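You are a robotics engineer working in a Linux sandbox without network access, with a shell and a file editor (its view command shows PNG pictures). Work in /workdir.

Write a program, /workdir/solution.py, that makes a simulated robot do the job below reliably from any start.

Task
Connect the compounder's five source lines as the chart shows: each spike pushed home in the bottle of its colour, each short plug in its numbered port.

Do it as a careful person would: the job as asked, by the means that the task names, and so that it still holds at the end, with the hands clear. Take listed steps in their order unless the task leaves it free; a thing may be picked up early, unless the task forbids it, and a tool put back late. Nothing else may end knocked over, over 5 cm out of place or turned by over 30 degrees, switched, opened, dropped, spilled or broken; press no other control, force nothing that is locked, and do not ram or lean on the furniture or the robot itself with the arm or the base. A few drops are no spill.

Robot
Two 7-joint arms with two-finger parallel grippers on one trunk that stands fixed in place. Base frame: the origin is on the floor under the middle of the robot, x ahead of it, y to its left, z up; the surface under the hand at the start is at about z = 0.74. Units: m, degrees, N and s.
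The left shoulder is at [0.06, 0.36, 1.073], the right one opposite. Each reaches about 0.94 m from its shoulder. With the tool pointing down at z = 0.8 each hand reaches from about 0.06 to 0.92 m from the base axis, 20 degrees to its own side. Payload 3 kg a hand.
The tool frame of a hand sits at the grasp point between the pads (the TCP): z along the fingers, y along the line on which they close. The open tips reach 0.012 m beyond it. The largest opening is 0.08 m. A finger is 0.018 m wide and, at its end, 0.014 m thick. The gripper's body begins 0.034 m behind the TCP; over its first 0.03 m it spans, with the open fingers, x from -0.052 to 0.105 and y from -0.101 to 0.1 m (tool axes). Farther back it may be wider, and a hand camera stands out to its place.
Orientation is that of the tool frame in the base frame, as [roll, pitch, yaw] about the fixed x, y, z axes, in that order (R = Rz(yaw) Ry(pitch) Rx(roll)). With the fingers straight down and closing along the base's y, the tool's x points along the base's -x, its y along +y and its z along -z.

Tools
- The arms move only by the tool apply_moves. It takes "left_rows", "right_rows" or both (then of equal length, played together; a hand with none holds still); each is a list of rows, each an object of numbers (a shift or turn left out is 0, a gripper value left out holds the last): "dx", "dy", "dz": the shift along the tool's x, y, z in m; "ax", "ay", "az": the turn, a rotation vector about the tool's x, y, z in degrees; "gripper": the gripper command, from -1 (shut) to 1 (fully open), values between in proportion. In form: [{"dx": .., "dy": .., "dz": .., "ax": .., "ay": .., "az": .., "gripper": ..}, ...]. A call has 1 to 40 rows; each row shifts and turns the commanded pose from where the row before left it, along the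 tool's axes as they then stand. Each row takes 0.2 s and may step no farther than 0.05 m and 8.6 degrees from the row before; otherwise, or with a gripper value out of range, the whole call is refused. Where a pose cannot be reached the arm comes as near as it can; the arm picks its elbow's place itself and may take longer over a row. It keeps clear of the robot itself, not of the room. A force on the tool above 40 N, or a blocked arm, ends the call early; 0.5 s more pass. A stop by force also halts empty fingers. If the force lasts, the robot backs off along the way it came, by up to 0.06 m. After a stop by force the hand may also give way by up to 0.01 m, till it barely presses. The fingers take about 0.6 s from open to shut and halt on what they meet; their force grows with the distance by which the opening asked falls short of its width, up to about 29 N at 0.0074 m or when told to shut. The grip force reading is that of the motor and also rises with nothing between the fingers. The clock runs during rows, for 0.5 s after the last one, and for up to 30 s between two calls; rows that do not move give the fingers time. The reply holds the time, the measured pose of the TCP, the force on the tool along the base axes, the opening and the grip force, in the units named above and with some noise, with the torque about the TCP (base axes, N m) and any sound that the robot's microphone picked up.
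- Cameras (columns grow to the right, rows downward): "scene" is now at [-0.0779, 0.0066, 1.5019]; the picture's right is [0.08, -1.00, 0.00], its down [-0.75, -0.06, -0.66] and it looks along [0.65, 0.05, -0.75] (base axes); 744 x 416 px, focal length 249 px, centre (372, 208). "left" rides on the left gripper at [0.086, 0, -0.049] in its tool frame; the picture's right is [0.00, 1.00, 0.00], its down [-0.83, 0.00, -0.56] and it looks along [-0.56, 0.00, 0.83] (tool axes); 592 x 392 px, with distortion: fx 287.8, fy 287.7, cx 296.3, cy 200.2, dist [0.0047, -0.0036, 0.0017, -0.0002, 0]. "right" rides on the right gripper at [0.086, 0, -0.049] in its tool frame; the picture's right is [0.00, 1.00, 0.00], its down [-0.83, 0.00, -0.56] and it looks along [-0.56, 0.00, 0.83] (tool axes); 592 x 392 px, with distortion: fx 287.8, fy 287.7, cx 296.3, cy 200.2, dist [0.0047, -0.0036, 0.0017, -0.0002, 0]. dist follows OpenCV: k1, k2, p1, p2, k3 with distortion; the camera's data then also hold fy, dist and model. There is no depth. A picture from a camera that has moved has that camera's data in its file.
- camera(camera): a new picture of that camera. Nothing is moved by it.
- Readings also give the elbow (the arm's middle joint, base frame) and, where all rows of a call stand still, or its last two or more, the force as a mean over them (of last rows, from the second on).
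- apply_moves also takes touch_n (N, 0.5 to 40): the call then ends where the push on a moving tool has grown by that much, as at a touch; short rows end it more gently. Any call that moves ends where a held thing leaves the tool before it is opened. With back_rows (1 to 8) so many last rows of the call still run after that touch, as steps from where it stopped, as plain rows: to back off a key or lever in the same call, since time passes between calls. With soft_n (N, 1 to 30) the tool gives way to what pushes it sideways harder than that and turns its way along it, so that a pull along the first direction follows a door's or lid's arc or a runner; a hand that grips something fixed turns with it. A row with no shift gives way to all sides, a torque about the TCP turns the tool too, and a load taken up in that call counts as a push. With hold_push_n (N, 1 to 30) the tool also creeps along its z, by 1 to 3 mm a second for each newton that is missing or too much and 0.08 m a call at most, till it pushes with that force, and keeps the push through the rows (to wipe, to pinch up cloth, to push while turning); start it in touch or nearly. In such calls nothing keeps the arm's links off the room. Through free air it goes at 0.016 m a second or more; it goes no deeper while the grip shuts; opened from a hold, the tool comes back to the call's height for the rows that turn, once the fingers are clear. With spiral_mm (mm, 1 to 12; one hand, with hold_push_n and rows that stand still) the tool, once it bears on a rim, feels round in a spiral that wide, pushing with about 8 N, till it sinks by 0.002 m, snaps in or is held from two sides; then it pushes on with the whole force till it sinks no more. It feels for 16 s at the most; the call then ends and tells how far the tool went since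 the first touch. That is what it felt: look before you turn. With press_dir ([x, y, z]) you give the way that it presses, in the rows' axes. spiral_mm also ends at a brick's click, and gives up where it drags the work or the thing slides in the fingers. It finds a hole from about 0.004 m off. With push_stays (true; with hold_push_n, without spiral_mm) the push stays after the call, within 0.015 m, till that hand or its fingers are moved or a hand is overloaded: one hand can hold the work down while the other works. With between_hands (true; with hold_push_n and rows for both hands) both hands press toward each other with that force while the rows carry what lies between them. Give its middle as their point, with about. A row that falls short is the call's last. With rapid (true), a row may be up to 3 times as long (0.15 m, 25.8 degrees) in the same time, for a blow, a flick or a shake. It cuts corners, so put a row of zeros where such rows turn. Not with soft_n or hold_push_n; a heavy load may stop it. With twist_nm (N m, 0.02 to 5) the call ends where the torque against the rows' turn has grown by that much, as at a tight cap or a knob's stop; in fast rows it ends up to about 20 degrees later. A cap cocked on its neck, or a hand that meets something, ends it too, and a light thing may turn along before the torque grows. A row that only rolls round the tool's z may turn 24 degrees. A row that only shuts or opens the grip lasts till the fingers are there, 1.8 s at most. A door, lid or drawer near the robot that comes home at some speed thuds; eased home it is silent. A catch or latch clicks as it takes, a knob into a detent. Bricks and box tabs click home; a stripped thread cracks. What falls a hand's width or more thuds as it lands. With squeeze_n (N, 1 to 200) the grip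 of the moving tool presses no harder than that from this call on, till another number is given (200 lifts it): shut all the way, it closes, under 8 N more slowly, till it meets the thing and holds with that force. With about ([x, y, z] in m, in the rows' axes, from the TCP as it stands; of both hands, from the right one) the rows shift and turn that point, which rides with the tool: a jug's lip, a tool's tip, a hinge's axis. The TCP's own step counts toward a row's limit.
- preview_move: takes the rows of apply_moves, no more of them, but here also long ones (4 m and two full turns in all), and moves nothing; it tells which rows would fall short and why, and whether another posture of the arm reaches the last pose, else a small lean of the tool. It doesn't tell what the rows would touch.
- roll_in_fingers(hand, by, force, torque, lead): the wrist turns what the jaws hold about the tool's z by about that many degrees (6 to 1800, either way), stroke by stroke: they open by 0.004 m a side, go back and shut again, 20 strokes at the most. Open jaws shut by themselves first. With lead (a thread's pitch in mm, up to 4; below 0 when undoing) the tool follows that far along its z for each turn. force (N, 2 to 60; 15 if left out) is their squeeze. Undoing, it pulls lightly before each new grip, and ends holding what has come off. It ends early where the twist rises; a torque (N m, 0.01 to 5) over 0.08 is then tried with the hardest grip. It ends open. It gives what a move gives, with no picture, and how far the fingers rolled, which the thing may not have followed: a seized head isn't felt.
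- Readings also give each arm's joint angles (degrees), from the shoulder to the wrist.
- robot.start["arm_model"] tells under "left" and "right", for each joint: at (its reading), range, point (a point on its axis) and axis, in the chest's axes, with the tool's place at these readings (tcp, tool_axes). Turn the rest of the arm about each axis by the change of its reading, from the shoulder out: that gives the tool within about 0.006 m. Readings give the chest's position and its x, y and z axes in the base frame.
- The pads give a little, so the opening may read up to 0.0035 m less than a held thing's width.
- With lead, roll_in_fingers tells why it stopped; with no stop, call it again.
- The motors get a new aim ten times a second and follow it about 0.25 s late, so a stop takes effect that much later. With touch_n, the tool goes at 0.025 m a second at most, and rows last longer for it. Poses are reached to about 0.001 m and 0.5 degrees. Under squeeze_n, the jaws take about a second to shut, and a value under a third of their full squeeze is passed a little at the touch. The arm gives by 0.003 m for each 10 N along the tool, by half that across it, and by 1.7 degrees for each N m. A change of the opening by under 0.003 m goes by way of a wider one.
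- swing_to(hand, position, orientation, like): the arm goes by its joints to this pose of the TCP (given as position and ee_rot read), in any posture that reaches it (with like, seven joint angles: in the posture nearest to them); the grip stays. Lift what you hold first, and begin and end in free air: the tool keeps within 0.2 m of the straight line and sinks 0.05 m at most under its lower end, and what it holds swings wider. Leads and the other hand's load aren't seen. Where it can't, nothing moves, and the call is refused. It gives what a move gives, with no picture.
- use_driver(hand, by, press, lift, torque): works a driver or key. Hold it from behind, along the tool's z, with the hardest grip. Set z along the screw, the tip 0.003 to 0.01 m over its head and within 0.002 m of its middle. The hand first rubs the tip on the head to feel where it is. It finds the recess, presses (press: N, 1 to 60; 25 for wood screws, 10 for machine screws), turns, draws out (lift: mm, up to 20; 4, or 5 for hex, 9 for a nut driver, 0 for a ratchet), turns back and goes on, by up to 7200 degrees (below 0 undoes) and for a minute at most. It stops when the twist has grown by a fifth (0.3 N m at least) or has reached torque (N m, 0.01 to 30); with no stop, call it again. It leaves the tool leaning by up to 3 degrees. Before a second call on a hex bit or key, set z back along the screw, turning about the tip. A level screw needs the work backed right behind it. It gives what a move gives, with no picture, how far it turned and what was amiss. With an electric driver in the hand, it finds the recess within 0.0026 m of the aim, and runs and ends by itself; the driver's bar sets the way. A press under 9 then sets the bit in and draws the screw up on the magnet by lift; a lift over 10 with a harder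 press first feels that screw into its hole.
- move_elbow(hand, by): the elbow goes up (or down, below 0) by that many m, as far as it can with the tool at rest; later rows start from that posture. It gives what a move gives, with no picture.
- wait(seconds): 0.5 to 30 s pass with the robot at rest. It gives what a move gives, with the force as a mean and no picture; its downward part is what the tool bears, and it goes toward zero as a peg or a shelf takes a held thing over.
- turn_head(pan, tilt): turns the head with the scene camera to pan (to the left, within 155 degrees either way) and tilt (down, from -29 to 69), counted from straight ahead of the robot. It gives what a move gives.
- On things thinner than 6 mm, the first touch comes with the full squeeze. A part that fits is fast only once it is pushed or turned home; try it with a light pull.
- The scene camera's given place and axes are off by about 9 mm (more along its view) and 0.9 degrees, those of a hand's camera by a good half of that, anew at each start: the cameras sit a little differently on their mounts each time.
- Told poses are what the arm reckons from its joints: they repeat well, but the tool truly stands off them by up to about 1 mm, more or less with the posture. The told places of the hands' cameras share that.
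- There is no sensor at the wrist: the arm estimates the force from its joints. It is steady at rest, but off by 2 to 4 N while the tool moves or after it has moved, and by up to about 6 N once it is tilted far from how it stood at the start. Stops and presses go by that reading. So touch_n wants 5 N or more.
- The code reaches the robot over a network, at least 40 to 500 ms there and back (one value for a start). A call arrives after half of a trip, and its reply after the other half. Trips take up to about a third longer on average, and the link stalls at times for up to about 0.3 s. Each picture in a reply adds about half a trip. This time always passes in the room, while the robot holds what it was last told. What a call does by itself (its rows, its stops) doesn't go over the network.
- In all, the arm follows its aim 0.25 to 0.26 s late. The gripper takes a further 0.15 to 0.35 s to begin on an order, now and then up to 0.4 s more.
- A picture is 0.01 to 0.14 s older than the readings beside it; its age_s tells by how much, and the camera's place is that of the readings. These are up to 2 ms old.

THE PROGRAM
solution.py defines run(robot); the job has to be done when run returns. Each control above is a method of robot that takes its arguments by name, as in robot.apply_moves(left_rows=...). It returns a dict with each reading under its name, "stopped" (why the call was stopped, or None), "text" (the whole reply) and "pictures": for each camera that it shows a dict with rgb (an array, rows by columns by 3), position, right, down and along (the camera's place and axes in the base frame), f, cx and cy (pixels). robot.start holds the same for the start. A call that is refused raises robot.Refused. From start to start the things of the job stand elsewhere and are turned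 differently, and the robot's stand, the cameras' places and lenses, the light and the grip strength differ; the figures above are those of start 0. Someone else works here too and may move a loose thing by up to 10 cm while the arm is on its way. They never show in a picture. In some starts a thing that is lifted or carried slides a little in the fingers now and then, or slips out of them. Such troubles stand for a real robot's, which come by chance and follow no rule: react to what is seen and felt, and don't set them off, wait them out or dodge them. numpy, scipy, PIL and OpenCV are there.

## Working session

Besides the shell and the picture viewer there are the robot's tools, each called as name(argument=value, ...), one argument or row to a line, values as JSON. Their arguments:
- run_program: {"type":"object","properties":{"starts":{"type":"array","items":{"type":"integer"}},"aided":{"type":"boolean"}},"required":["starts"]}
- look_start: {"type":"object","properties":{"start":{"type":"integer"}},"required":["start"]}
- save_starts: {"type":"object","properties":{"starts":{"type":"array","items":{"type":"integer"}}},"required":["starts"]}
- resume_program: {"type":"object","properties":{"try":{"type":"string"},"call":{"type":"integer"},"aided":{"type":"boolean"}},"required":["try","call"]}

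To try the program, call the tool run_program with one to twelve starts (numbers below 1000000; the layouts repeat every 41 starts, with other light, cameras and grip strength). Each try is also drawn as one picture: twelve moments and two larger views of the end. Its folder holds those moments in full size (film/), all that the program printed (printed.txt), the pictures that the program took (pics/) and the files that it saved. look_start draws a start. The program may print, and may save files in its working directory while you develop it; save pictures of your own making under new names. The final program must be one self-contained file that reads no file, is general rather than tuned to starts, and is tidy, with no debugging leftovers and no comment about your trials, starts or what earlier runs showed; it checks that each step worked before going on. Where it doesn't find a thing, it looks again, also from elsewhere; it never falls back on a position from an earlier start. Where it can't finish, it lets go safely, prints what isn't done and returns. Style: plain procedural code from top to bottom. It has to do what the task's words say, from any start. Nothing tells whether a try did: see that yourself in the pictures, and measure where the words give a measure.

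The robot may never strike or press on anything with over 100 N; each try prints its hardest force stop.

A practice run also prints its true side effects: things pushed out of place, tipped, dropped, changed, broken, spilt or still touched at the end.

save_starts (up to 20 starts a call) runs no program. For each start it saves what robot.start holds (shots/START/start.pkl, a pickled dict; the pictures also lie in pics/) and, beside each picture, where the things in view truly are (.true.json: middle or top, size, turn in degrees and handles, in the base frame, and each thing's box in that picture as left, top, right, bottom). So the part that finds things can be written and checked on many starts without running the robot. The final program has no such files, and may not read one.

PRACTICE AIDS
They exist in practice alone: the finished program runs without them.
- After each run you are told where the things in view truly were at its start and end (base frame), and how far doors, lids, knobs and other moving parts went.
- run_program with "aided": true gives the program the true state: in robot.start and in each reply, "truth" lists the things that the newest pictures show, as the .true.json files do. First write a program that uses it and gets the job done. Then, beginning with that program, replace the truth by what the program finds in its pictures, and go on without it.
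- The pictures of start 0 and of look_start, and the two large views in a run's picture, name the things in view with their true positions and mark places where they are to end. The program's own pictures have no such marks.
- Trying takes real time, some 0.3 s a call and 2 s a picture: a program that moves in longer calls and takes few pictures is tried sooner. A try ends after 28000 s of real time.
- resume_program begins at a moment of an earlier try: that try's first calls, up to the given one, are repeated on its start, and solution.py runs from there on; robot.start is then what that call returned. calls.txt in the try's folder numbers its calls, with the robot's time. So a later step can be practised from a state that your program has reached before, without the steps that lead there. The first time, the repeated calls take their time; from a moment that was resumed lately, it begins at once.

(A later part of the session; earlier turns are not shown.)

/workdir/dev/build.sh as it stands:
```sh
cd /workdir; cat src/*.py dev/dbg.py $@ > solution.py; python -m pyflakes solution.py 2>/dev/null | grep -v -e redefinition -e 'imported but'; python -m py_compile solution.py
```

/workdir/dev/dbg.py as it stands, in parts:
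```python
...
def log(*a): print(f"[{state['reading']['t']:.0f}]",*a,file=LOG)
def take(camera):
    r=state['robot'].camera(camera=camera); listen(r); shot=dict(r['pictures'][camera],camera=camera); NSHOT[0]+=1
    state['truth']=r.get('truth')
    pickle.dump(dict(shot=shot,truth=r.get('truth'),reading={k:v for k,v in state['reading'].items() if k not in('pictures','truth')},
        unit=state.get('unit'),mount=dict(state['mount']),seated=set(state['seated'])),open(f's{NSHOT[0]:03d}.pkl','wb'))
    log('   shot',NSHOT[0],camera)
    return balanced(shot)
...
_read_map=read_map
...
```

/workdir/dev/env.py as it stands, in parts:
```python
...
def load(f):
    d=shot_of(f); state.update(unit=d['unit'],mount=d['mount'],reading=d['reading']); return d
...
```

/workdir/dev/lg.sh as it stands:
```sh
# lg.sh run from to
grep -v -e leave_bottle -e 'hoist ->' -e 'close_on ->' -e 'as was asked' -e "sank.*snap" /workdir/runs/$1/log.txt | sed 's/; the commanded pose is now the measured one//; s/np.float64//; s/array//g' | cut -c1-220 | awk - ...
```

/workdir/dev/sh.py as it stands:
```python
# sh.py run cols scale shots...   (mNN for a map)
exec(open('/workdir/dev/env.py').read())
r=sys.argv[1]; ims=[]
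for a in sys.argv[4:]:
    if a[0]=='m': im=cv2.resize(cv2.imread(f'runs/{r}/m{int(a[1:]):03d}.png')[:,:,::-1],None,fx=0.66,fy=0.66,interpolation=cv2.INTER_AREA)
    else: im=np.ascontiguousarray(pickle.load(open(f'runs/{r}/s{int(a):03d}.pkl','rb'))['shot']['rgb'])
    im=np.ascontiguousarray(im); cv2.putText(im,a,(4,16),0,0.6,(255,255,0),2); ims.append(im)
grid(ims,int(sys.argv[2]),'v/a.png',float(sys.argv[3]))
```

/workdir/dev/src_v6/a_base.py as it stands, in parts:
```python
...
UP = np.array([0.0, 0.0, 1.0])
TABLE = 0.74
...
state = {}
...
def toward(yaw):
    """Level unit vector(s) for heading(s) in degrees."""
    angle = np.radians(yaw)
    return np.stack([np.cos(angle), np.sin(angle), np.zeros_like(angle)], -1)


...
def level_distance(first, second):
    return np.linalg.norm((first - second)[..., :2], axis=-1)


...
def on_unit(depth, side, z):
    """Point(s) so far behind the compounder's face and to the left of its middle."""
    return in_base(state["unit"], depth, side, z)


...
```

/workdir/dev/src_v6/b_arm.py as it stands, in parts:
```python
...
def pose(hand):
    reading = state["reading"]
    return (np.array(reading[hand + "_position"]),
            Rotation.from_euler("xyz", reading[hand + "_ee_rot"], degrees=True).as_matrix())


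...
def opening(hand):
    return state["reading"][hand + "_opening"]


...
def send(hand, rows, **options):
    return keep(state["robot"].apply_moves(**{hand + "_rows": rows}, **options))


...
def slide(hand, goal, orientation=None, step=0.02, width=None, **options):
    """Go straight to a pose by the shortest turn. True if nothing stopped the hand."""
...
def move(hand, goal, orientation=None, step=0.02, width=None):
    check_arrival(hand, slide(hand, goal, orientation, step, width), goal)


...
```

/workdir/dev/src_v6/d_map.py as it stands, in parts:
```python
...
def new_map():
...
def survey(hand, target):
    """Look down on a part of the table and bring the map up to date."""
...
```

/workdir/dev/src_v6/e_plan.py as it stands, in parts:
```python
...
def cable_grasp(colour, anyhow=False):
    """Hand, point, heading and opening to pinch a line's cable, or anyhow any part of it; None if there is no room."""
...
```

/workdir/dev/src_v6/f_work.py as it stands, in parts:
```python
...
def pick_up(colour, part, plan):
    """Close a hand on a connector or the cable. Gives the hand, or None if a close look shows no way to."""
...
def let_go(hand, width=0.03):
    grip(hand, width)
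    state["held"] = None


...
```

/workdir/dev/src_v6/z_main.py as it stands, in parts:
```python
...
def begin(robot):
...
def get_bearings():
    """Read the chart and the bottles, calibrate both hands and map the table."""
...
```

View /workdir/v/a.png

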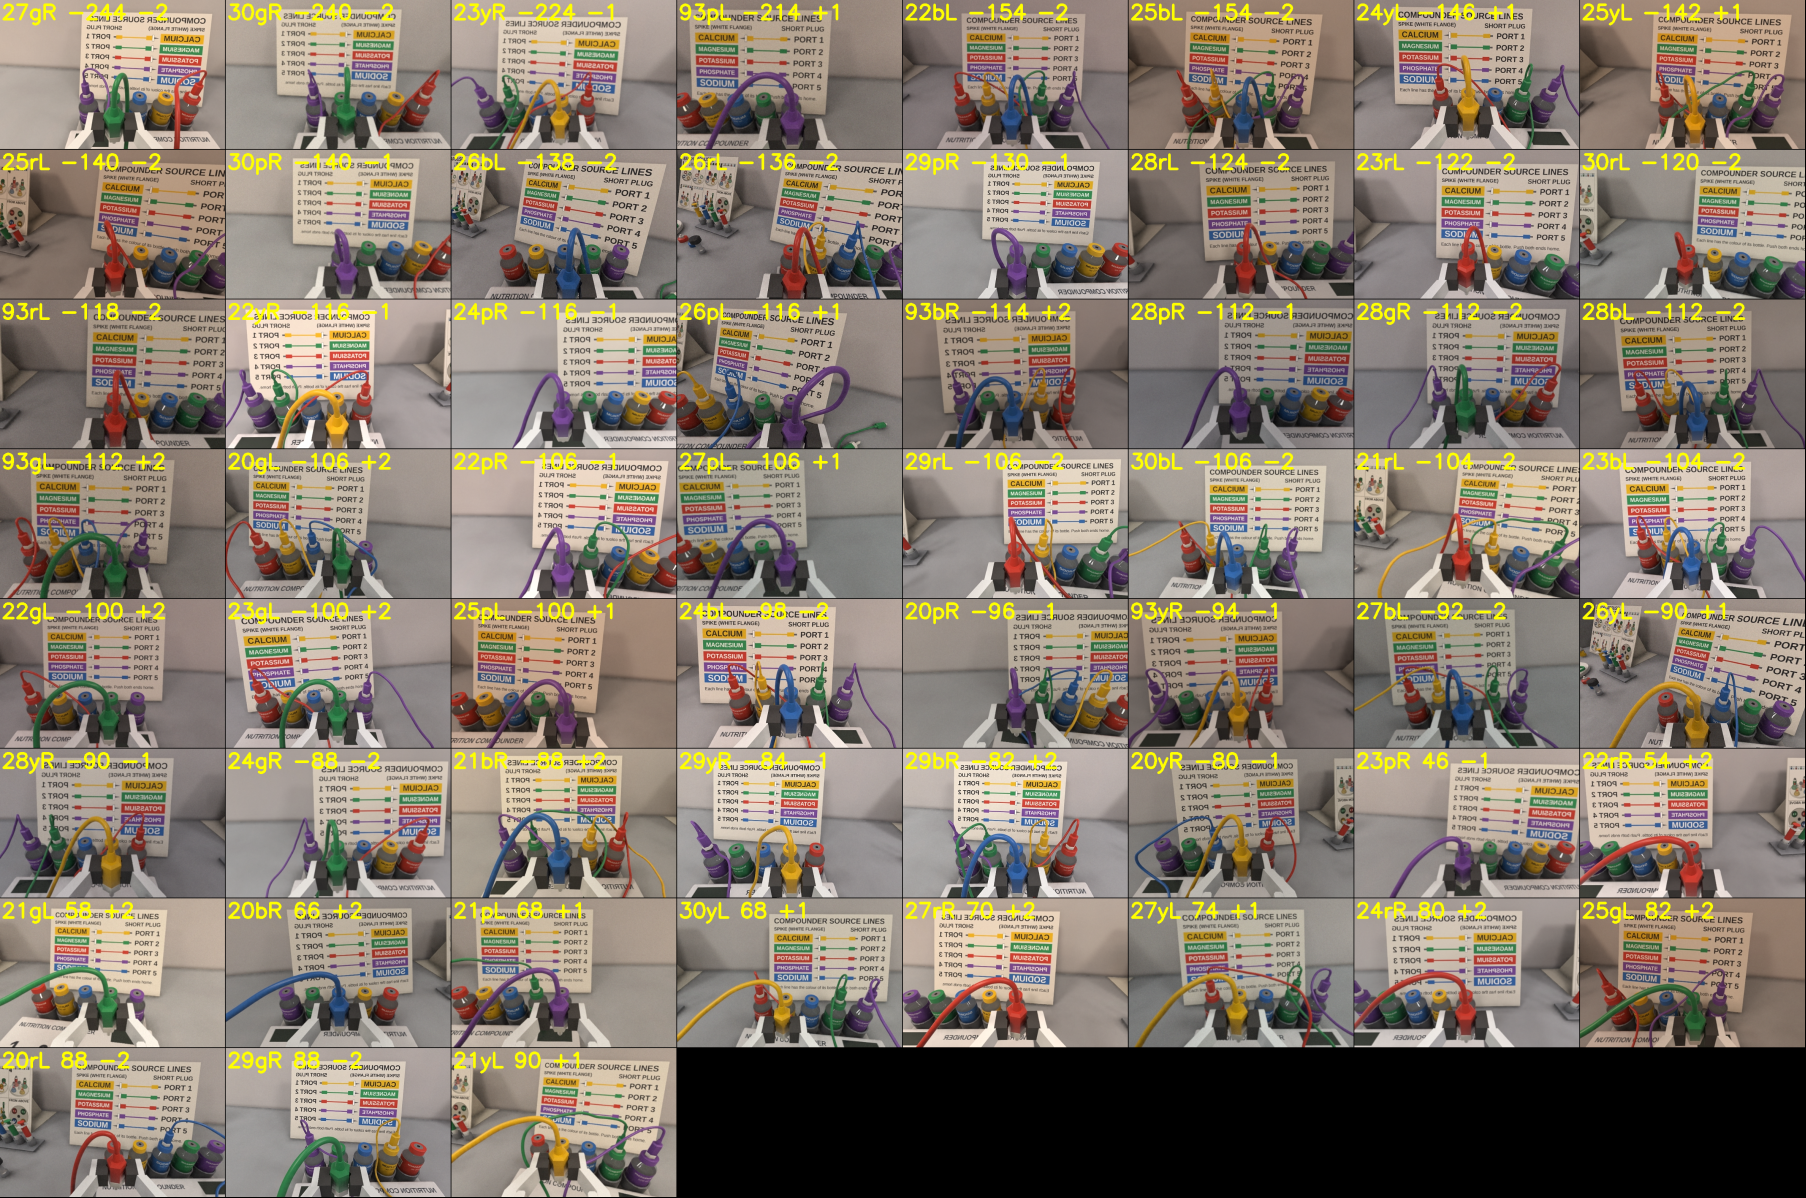

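```bash
cd /workdir; sh dev/lg.sh 037_start26 0 790 | grep -v -e elbow -e ' route' -e depth -e closed -e pushed | cut -c1-170; python dev/sh.py 037_start26 3 1 m15 14 13 53 54 55
```

```text
(9) (10) (11) (12) (13) (14) (15) [73] work_on blue plug
[73] shift_line blue plug
(16) [87]    grasp right [ 0.543 -0.258] 90 0.022 
[98]    cable_route -> (([ 0.505 , -0.2487,  1.0669]), ([ 0.3915, -0.0522,  0.77  ]), (390.0))
(17) (18) [121] work_on blue plug
(19) [132]    grasp right [ 0.4505 -0.243 ] -60 0.023 
(21) [173]    landed [-0.003 -0.048] -17 graspable
[173] work_on yellow plug
[173] shift_line yellow plug
(22) [188]    grasp left [0.4292 0.478 ] 90 0.022 
[199]    cable_route -> (([0.355 , 0.2887, 1.0692]), ([0.4696, 0.0902, 0.77  ]), (30.0))
(23) (24) [221] work_on yellow plug
(25) [238]    grasp right [0.3302 0.2403] 122 0.023 
(27) (28) [282]    landed [-0.014  0.015] 5 graspable
[282] work_on red plug
[282] shift_line red plug
(29) [289]    grasp right [ 0.6156 -0.206 ] 90 0.022 
[300]    cable_route -> (([ 0.6294, -0.2166,  1.065 ]), ([ 0.4179, -0.2935,  0.77  ]), (110.0))
(30) [319] work_on red plug
(31) [324]    grasp right [ 0.6261 -0.2685] 16 0.023 
(33) (34) [368]    landed [ 0.001 -0.036] -10 graspable
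[368] work_on purple plug
[368] shift_line purple plug
(35) [381]    grasp left [0.4856 0.4057] 255 0.022 
[392]    cable_route -> (([0.485 , 0.3913, 1.0701]), ([0.3699, 0.5906, 0.77  ]), (210.0))
(36) [414] work_on purple plug
(37) [420]    grasp left [0.4382 0.3945] -60 0.023 
(39) (40) [474]    landed [-0.022 -0.005] -3 graspable
[474] work_on green plug
[474] free_line green
(41) [489]    grasp right [ 0.6995 -0.0988] 135 0.022 
[501]    freeing_goal -> [ 0.6198 -0.3478  0.784 ]
(42) (43) [518] check_seats
(44) [522]    housing 0.99 [ 3.8 -2.2] 1.0
[522] work_on green plug
[522] free_line green
(45) [530]    grasp right [ 0.6702 -0.1097] 105 0.022 
[541]    freeing_goal -> [ 0.6325 -0.201   0.784 ]
(46) [552] check_seats
(47) [556]    housing 0.99 [ 3.1 -3.7] 1.5
[556] work_on green plug
[556] free_line green
(48) [563]    grasp right [ 0.6708 -0.1113] 105 0.022 
[573]    freeing_goal -> [ 0.6412 -0.1979  0.784 ]
(49) [586] check_seats
(50) [589]    housing 0.88 [ 6.2 -5.8] 2.0
[589] work_on green plug
[589] free_line green
(51) [597]    grasp right [ 0.6773 -0.1149] 105 0.022 
[608]    freeing_goal -> [ 0.658  -0.2399  0.784 ]
(52) [620] check_seats
(53) [624]    housing 0.98 [ 4.7 -5.1] 2.0
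[624] work_on green plug
(54) [632]    grasp right [ 0.6956 -0.2408] -92 0.023 
[642]    ! row 9 (right hand): the held thing left the tool ['heard: thud'] [ 0.6949 -0.243   0.9506] [0.6, -1.8, 1.3]
[642]   FAIL in work_on Setback the right hand was stopped on its way [ 0.6949 -0.243   0.9506] [ 31.3  26.  -23.3 103.6  13.   52.9  94.6] 0.0
[642]   SETBACK in g ('green', 'plug')
[642] tidy_up
[645] check_seats
(55) [649]    housing 0.58 [ 6.2 -5.8] 2.0
[649]    housing 0.98 [ 7.1 -7.2] 3.0
[649] survey_table
(58) (59) [673] work_on green plug
(60) [686]    grasp right [ 0.7851 -0.2253] -66 0.023 
[697]    ! row 11 (right hand): the held thing left the tool ['heard: thud'] [ 0.7706 -0.2298  0.9869] [0.2, -0.6, 1.5]
[697]   FAIL in work_on Setback the right hand was stopped on its way [ 0.7706 -0.2298  0.9869] [ -5.9  37.6  22.   79.2 -14.4  65.6  83.6] 0.0
[697]   SETBACK in g ('green', 'plug')
[697] tidy_up
[699] check_seats
(61) [702]    housing 0.13 [ 6.2 -5.8] 2.0
[702]    housing 0.98 [ 15.8 -16.8] 7.0
[702] survey_table
(62) (63) (64) (65) [724] work_on green plug
[724] free_line green
[724] survey_round green
(66) (67) [738]   FAIL in free_line Setback the green line cannot be taken where it lies [ 0.7617 -0.1095  1.0323] [  3.9  48.6  28.8  54.5 -19.3  86.1  27.1] 0.0799
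[738]   SETBACK in g ('green', 'plug')
[738] tidy_up
[740] check_seats
(68) [743]    housing 0.99 [ 0.8 -0. ] 0.0
[743] survey_table
(69) (70) (71) (72) [764] work_on green plug
[764] free_line green
[764] survey_round green
(73) (74) [780]   FAIL in free_line Setback the green line cannot be taken where it lies [ 0.7621 -0.1098  1.0321] [  4.8  47.8  26.6  55.3 -17.6  85.3  26.4] 0.0799
[780]   SETBACK in g ('green', 'plug')
[780] tidy_up
[782] check_seats
(75) [784]    housing 0.99 [ 0.8 -0. ] 0.0
[784] survey_table
(76) 
```

```bash
cd /workdir; python dev/sh.py 037_start26 3 1 13 41 44 48 53 54 55 61 66 m40 m52 m67; grep -n -A3 -B1 'freeing_goal' runs/037_start26/log.txt | cut -c1-200 | head -30
```

```text
100-[501]    closed 0.0029 0.7532
101:[501]    freeing_goal -> [ 0.6198 -0.3478  0.784 ]
102-[514]    shot 42 right
103-[518]    shot 43 right
104-[518] check_seats
--
111-[541]    closed 0.0031 0.7543
112:[541]    freeing_goal -> [ 0.6325 -0.201   0.784 ]
113-[552]    shot 46 right
114-[552] check_seats
115-[556]    shot 47 right
--
121-[573]    closed 0.0031 0.7542
122:[573]    freeing_goal -> [ 0.6412 -0.1979  0.784 ]
123-[586]    shot 49 right
124-[586] check_seats
125-[589]    shot 50 right
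--
131-[608]    closed 0.0029 0.7542
132:[608]    freeing_goal -> [ 0.658  -0.2399  0.784 ]
133-[620]    shot 52 right
134-[620] check_seats
135-[624]    shot 53 right
```

View /workdir/v/a.png

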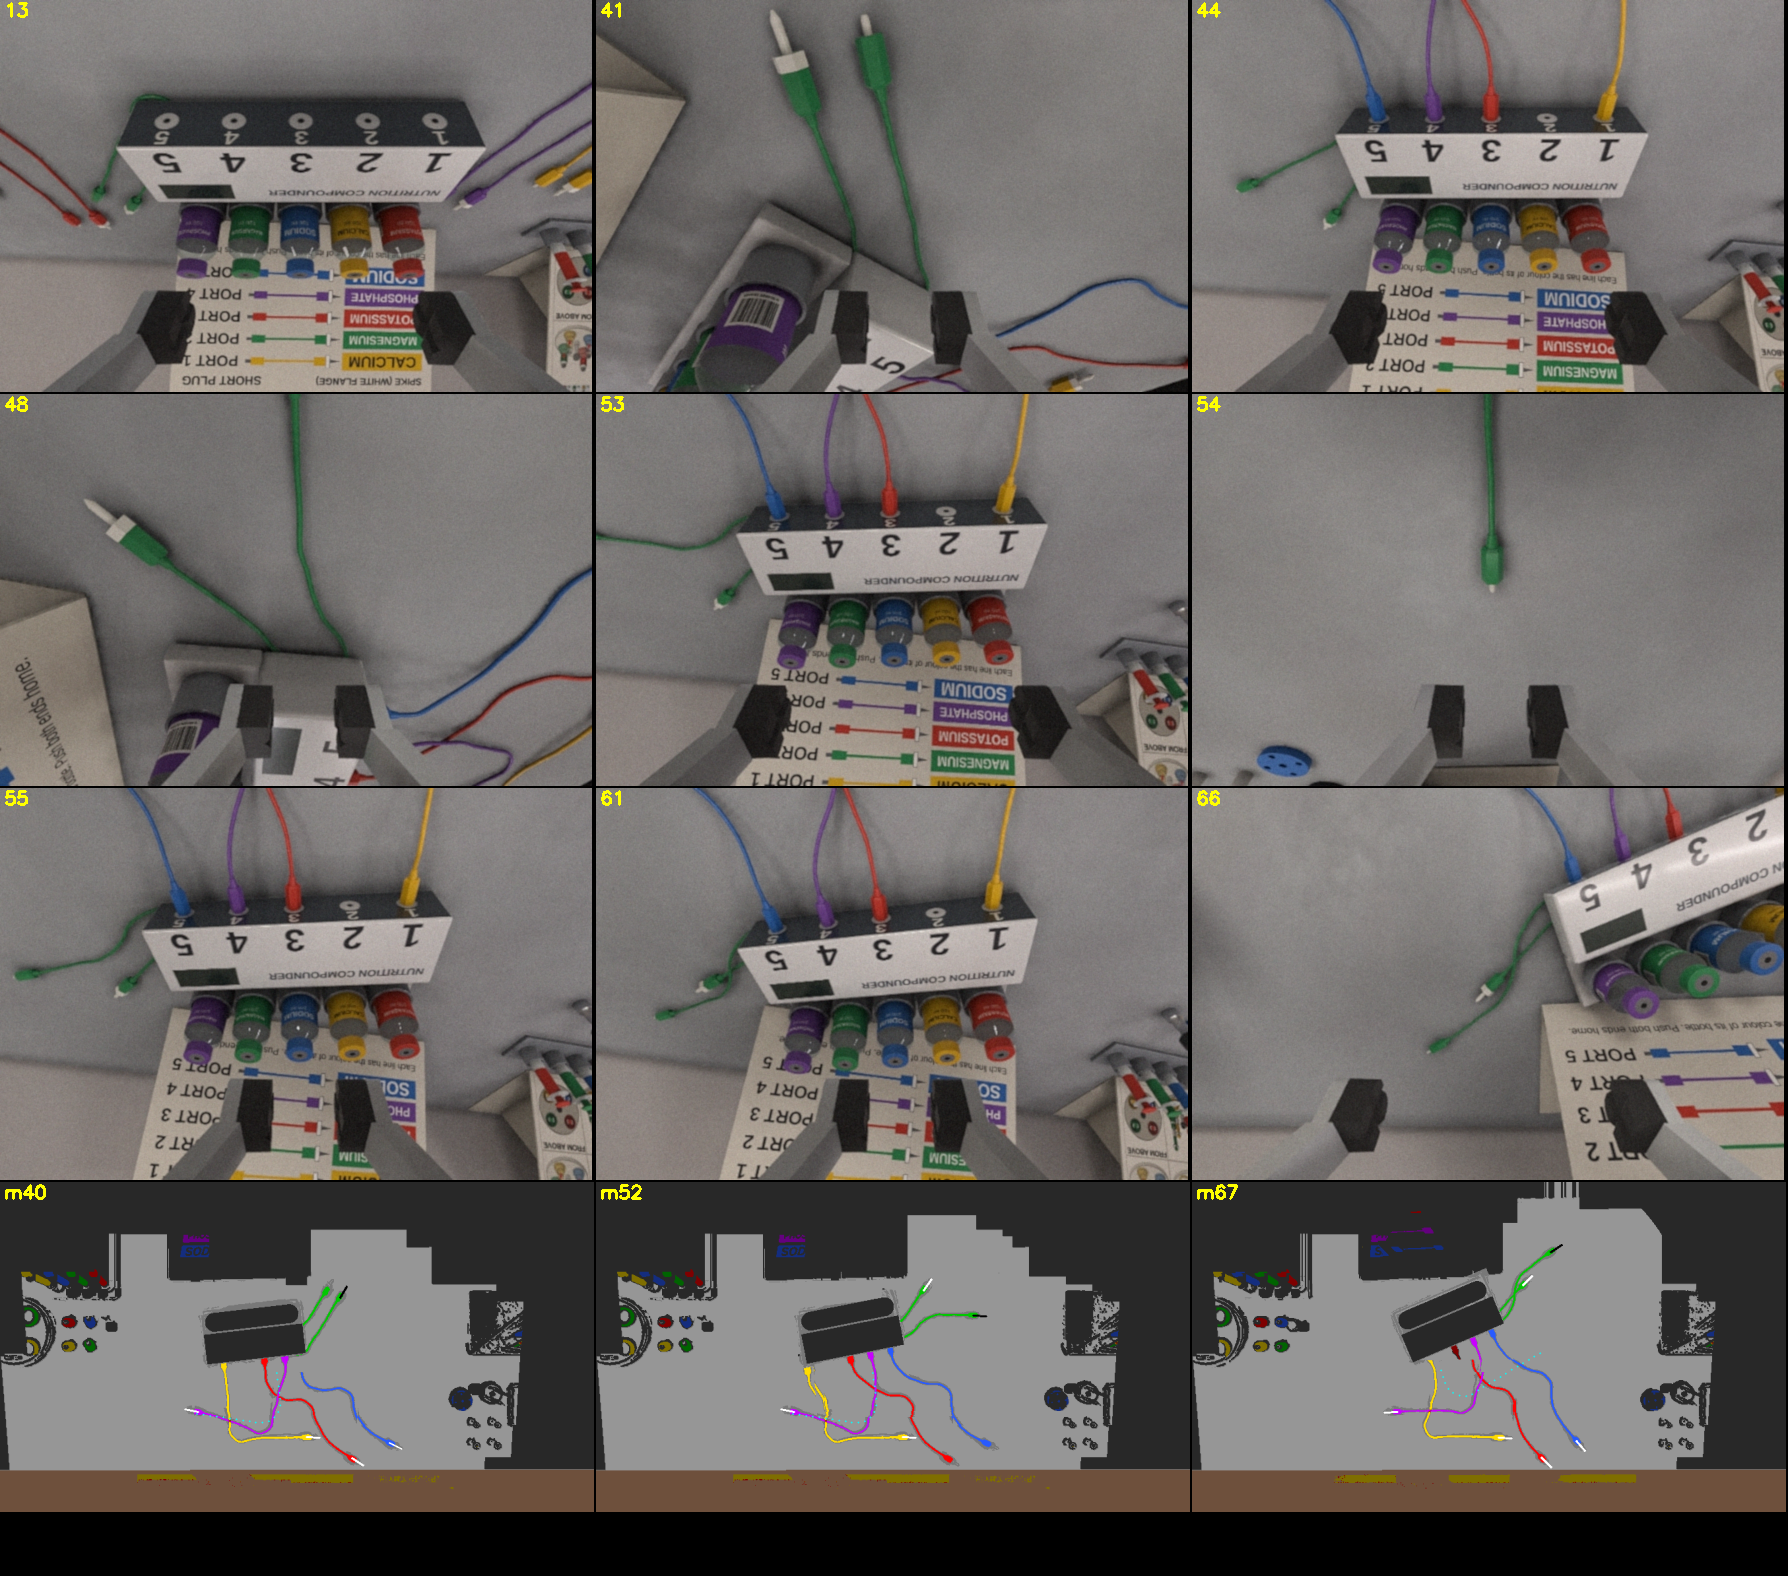

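```bash
cd /workdir; cat >> dev/dbg.py <<'E'
NDUMP=[0]
def dump(tag=''):
    NDUMP[0]+=1; import gzip
    s={k:v for k,v in state.items() if k not in('robot','cells','reading','room','tall_room','edge_room','truth')}
    s['shots']=[]; s['t']=state['reading']['t']
    pickle.dump(s,gzip.open(f'd{int(s["t"]):04d}{tag}.pkz','wb',compresslevel=1))
def undump(robot,f):
    import gzip
    new_map(); state.update(pickle.load(gzip.open(f,'rb'))); state.update(robot=robot,reading=robot.start,truth=None); _read_map()
_work_on=work_on
def work_on(colour,kind):
    dump(); _work_on(colour,kind)
E
cat > dev/e26.py <<'E'
def tell(tag,hand):
    take('scene'); T={t['name']:t for t in state['truth']}
    g=lambda n:(T[n]['centre'],T[n].get('yaw'),T[n].get('tilt')) if n in T else None
    log(tag,pose(hand)[0],state['reading'][hand+'_force'],opening(hand),g('nutrition compounder'),g('green line spike'),g('green line plug'))
def run(robot):
    begin(robot); get_bearings(); colour='green'
    hand=pick_up(colour,'line',lambda: cable_grasp(colour)); dump('held')
    tell('held',hand); move(hand,pose(hand)[0]+0.006*UP,step=0.01)
    p=pose(hand)[0]; out=toward(state['unit'][2]-90)
    e=on_unit(0.04,-0.15,p[2]); r=level_distance(p,e)
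    slide(hand,e+(r-0.01)*out,step=0.005,touch_n=15.0); tell('round',hand)
    for i in range(14):
        ok=slide(hand,pose(hand)[0]+0.012*out,step=0.003); send(hand,[{},{}]); tell('pull',hand)
        if not ok: break
    let_go(hand); survey(hand,on_unit(0.05,-0.22,TABLE)); tell('end',hand)
E
sh dev/build.sh dev/e26.py
```

```text
(no output)
```

run_program(
  starts=[26],
  aided=true,
)

```text
start 26: the program ran to its end; ended at 168 s after 101 calls; force stops 0; side effects: none; picture: runs/042_start26/film.png
truly, at the start (base frame, m): red source line middle [0.704, -0.196, 0.743]; red line spike middle [0.831, -0.162, 0.747], turned -85.0 degrees; red line plug middle [0.833, -0.206, 0.746], turned -85.0 degrees; yellow source line middle [0.519, 0.471, 0.743]; yellow line spike middle [0.65, 0.481, 0.747], turned -95.0 degrees; yellow line plug middle [0.643, 0.438, 0.746], turned -95.0 degrees; blue source line middle [0.628, -0.273, 0.743]; blue line spike middle [0.759, -0.275, 0.747], turned -101.0 degrees; blue line plug middle [0.748, -0.318, 0.746], turned -101.0 degrees; green source line middle [0.657, -0.047, 0.743]; green line spike middle [0.778, -0.099, 0.747], turned -123.0 degrees; green line plug middle [0.751, -0.135, 0.746], turned -123.0 degrees; purple source line middle [0.573, 0.381, 0.743]; purple line spike middle [0.704, 0.374, 0.747], turned -103.0 degrees; purple line plug middle [0.691, 0.331, 0.746], turned -103.0 degrees; potassium bottle middle [0.672, 0.249, 0.814], turned -83.0 degrees
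truly, at the end (base frame, m): red source line middle [0.708, -0.212, 0.743]; red line spike middle [0.832, -0.162, 0.747], turned -73.0 degrees; red line plug middle [0.833, -0.206, 0.746], turned -74.0 degrees; yellow source line middle [0.519, 0.471, 0.743]; yellow line spike middle [0.65, 0.481, 0.747], turned -95.0 degrees; yellow line plug middle [0.643, 0.438, 0.746], turned -95.0 degrees; blue source line middle [0.634, -0.301, 0.743]; blue line spike middle [0.765, -0.318, 0.747], turned -94.0 degrees; blue line plug middle [0.751, -0.333, 0.746], turned -96.0 degrees; green source line middle [0.665, -0.137, 0.744]; green line spike middle [0.787, -0.109, 0.747], turned -120.0 degrees; green line plug middle [0.697, -0.302, 0.747], turned -115.0 degrees; purple source line middle [0.573, 0.381, 0.743]; purple line spike middle [0.704, 0.374, 0.747], turned -103.0 degrees; phosphate bottle middle [0.743, -0.004, 0.815], turned -69.0 degrees; magnesium bottle middle [0.725, 0.05, 0.814], turned -70.0 degrees
```

```bash
cd /workdir; R=$(ls runs | tail -1); echo $R; grep -v shot runs/$R/log.txt | cut -c1-220; ls runs/$R/*.pkz; tail -50 runs/$R/calls.txt | head -12 | tr '\n' ';'
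```

```text
042_start26
[8]    elbow right [-14.  -3. -30. 118.  -2.  66. -14.] 1
[41]    elbow left [ 13.  -6. -56. 118.  -5.  66. -11.] 1
[81]    elbow right [-23.  40.  56.  97. -37.  63. -91.] 2
[88]    grasp right [ 0.7127 -0.1072] 150 0.022 
[99]    closed 0.0029 0.7545
[99] held [ 0.712  -0.1069  0.7545] [1.1, -1.5, 0.6] 0.0029 ([0.642, 0.13, 0.771], -83.0, 0) ([0.778, -0.099, 0.747], -123.0, 90) ([0.753, -0.132, 0.747], -122.0, 90)
[105] round [ 0.6345 -0.1362  0.7602] [0.9, 0.0, 0.4] 0.0029 ([0.642, 0.13, 0.771], -83.0, 0) ([0.778, -0.099, 0.747], -123.0, 90) ([0.675, -0.161, 0.75], -120.0, 86)
[108] pull [ 0.6357 -0.1487  0.7601] [0.3, -1.9, -0.5] 0.0029 ([0.642, 0.13, 0.771], -83.0, 0) ([0.778, -0.099, 0.747], -123.0, 90) ([0.677, -0.172, 0.75], -118.0, 86)
[112] pull [ 0.6373 -0.1605  0.7598] [0.8, -0.7, 0.5] 0.0029 ([0.642, 0.13, 0.771], -83.0, 0) ([0.778, -0.099, 0.747], -123.0, 90) ([0.679, -0.183, 0.75], -117.0, 87)
[116] pull [ 0.6372 -0.1687  0.7603] [0.4, 6.7, -0.3] 0.0029 ([0.642, 0.13, 0.771], -83.0, 0) ([0.778, -0.099, 0.747], -123.0, 90) ([0.68, -0.19, 0.751], -114.0, 87)
[119] pull [ 0.6382 -0.179   0.7599] [-1.7, 11.0, -1.2] 0.0031 ([0.642, 0.13, 0.771], -83.0, 0) ([0.778, -0.099, 0.747], -123.0, 90) ([0.68, -0.202, 0.75], -118.0, 87)
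[123] pull [ 0.6387 -0.1852  0.7602] [-3.3, 18.8, 0.1] 0.0031 ([0.643, 0.13, 0.771], -83.0, 0) ([0.778, -0.099, 0.747], -123.0, 90) ([0.68, -0.208, 0.749], -119.0, 85)
[126] pull [ 0.6409 -0.1976  0.7605] [-2.2, 19.0, -0.3] 0.0031 ([0.647, 0.128, 0.771], -81.0, 0) ([0.778, -0.099, 0.747], -123.0, 90) ([0.682, -0.221, 0.75], -119.0, 85)
[130] pull [ 0.6425 -0.2093  0.7607] [-1.5, 20.9, -2.3] 0.0031 ([0.651, 0.127, 0.771], -80.0, 0) ([0.778, -0.1, 0.747], -123.0, 90) ([0.684, -0.231, 0.75], -117.0, 85)
[134] pull [ 0.6444 -0.2198  0.7607] [-1.3, 22.1, -1.5] 0.0031 ([0.654, 0.125, 0.771], -78.0, 0) ([0.778, -0.1, 0.747], -123.0, 90) ([0.686, -0.243, 0.751], -118.0, 87)
[137] pull [ 0.6456 -0.2302  0.7607] [0.0, 23.2, -1.6] 0.0031 ([0.656, 0.122, 0.771], -77.0, 0) ([0.778, -0.1, 0.747], -124.0, 90) ([0.687, -0.253, 0.75], -118.0, 85)
[141] pull [ 0.6475 -0.2419  0.7608] [-1.3, 24.9, -0.5] 0.0031 ([0.659, 0.117, 0.771], -76.0, 0) ([0.78, -0.102, 0.747], -124.0, 90) ([0.69, -0.263, 0.751], -114.0, 87)
[144] pull [ 0.6488 -0.2549  0.7607] [1.0, 24.2, -0.4] 0.0029 ([0.661, 0.111, 0.771], -74.0, 0) ([0.781, -0.103, 0.747], -123.0, 90) ([0.692, -0.275, 0.751], -114.0, 87)
[148] pull [ 0.6503 -0.2657  0.7607] [0.6, 25.7, -2.5] 0.0029 ([0.663, 0.106, 0.771], -73.0, 0) ([0.782, -0.105, 0.747], -122.0, 90) ([0.693, -0.286, 0.751], -113.0, 87)
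[152] pull [ 0.6517 -0.2781  0.7611] [1.0, 26.4, -1.0] 0.0029 None ([0.785, -0.107, 0.747], -121.0, 90) ([0.696, -0.296, 0.751], -110.0, 87)
[155] pull [ 0.6539 -0.2892  0.7605] [0.9, 26.7, -0.2] 0.0029 None ([0.787, -0.109, 0.747], -120.0, 90) ([0.698, -0.308, 0.751], -110.0, 88)
[166] end [ 0.6574 -0.09    1.0537] [1.7, -1.8, 1.4] 0.0799 None ([0.787, -0.109, 0.747], -120.0, 90) ([0.697, -0.302, 0.747], -115.0, 87)
runs/042_start26/d0098held.pkz
52 100.5 s apply_moves;53 104.8 s apply_moves;54 105.2 s camera;55 107.0 s apply_moves;56 108.3 s apply_moves;57 108.8 s camera;58 110.7 s apply_moves;59 112.0 s apply_moves;60 112.3 s camera;61 114.2 s apply_moves;62 115.5 s apply_moves;63 115.9 s camera;
```

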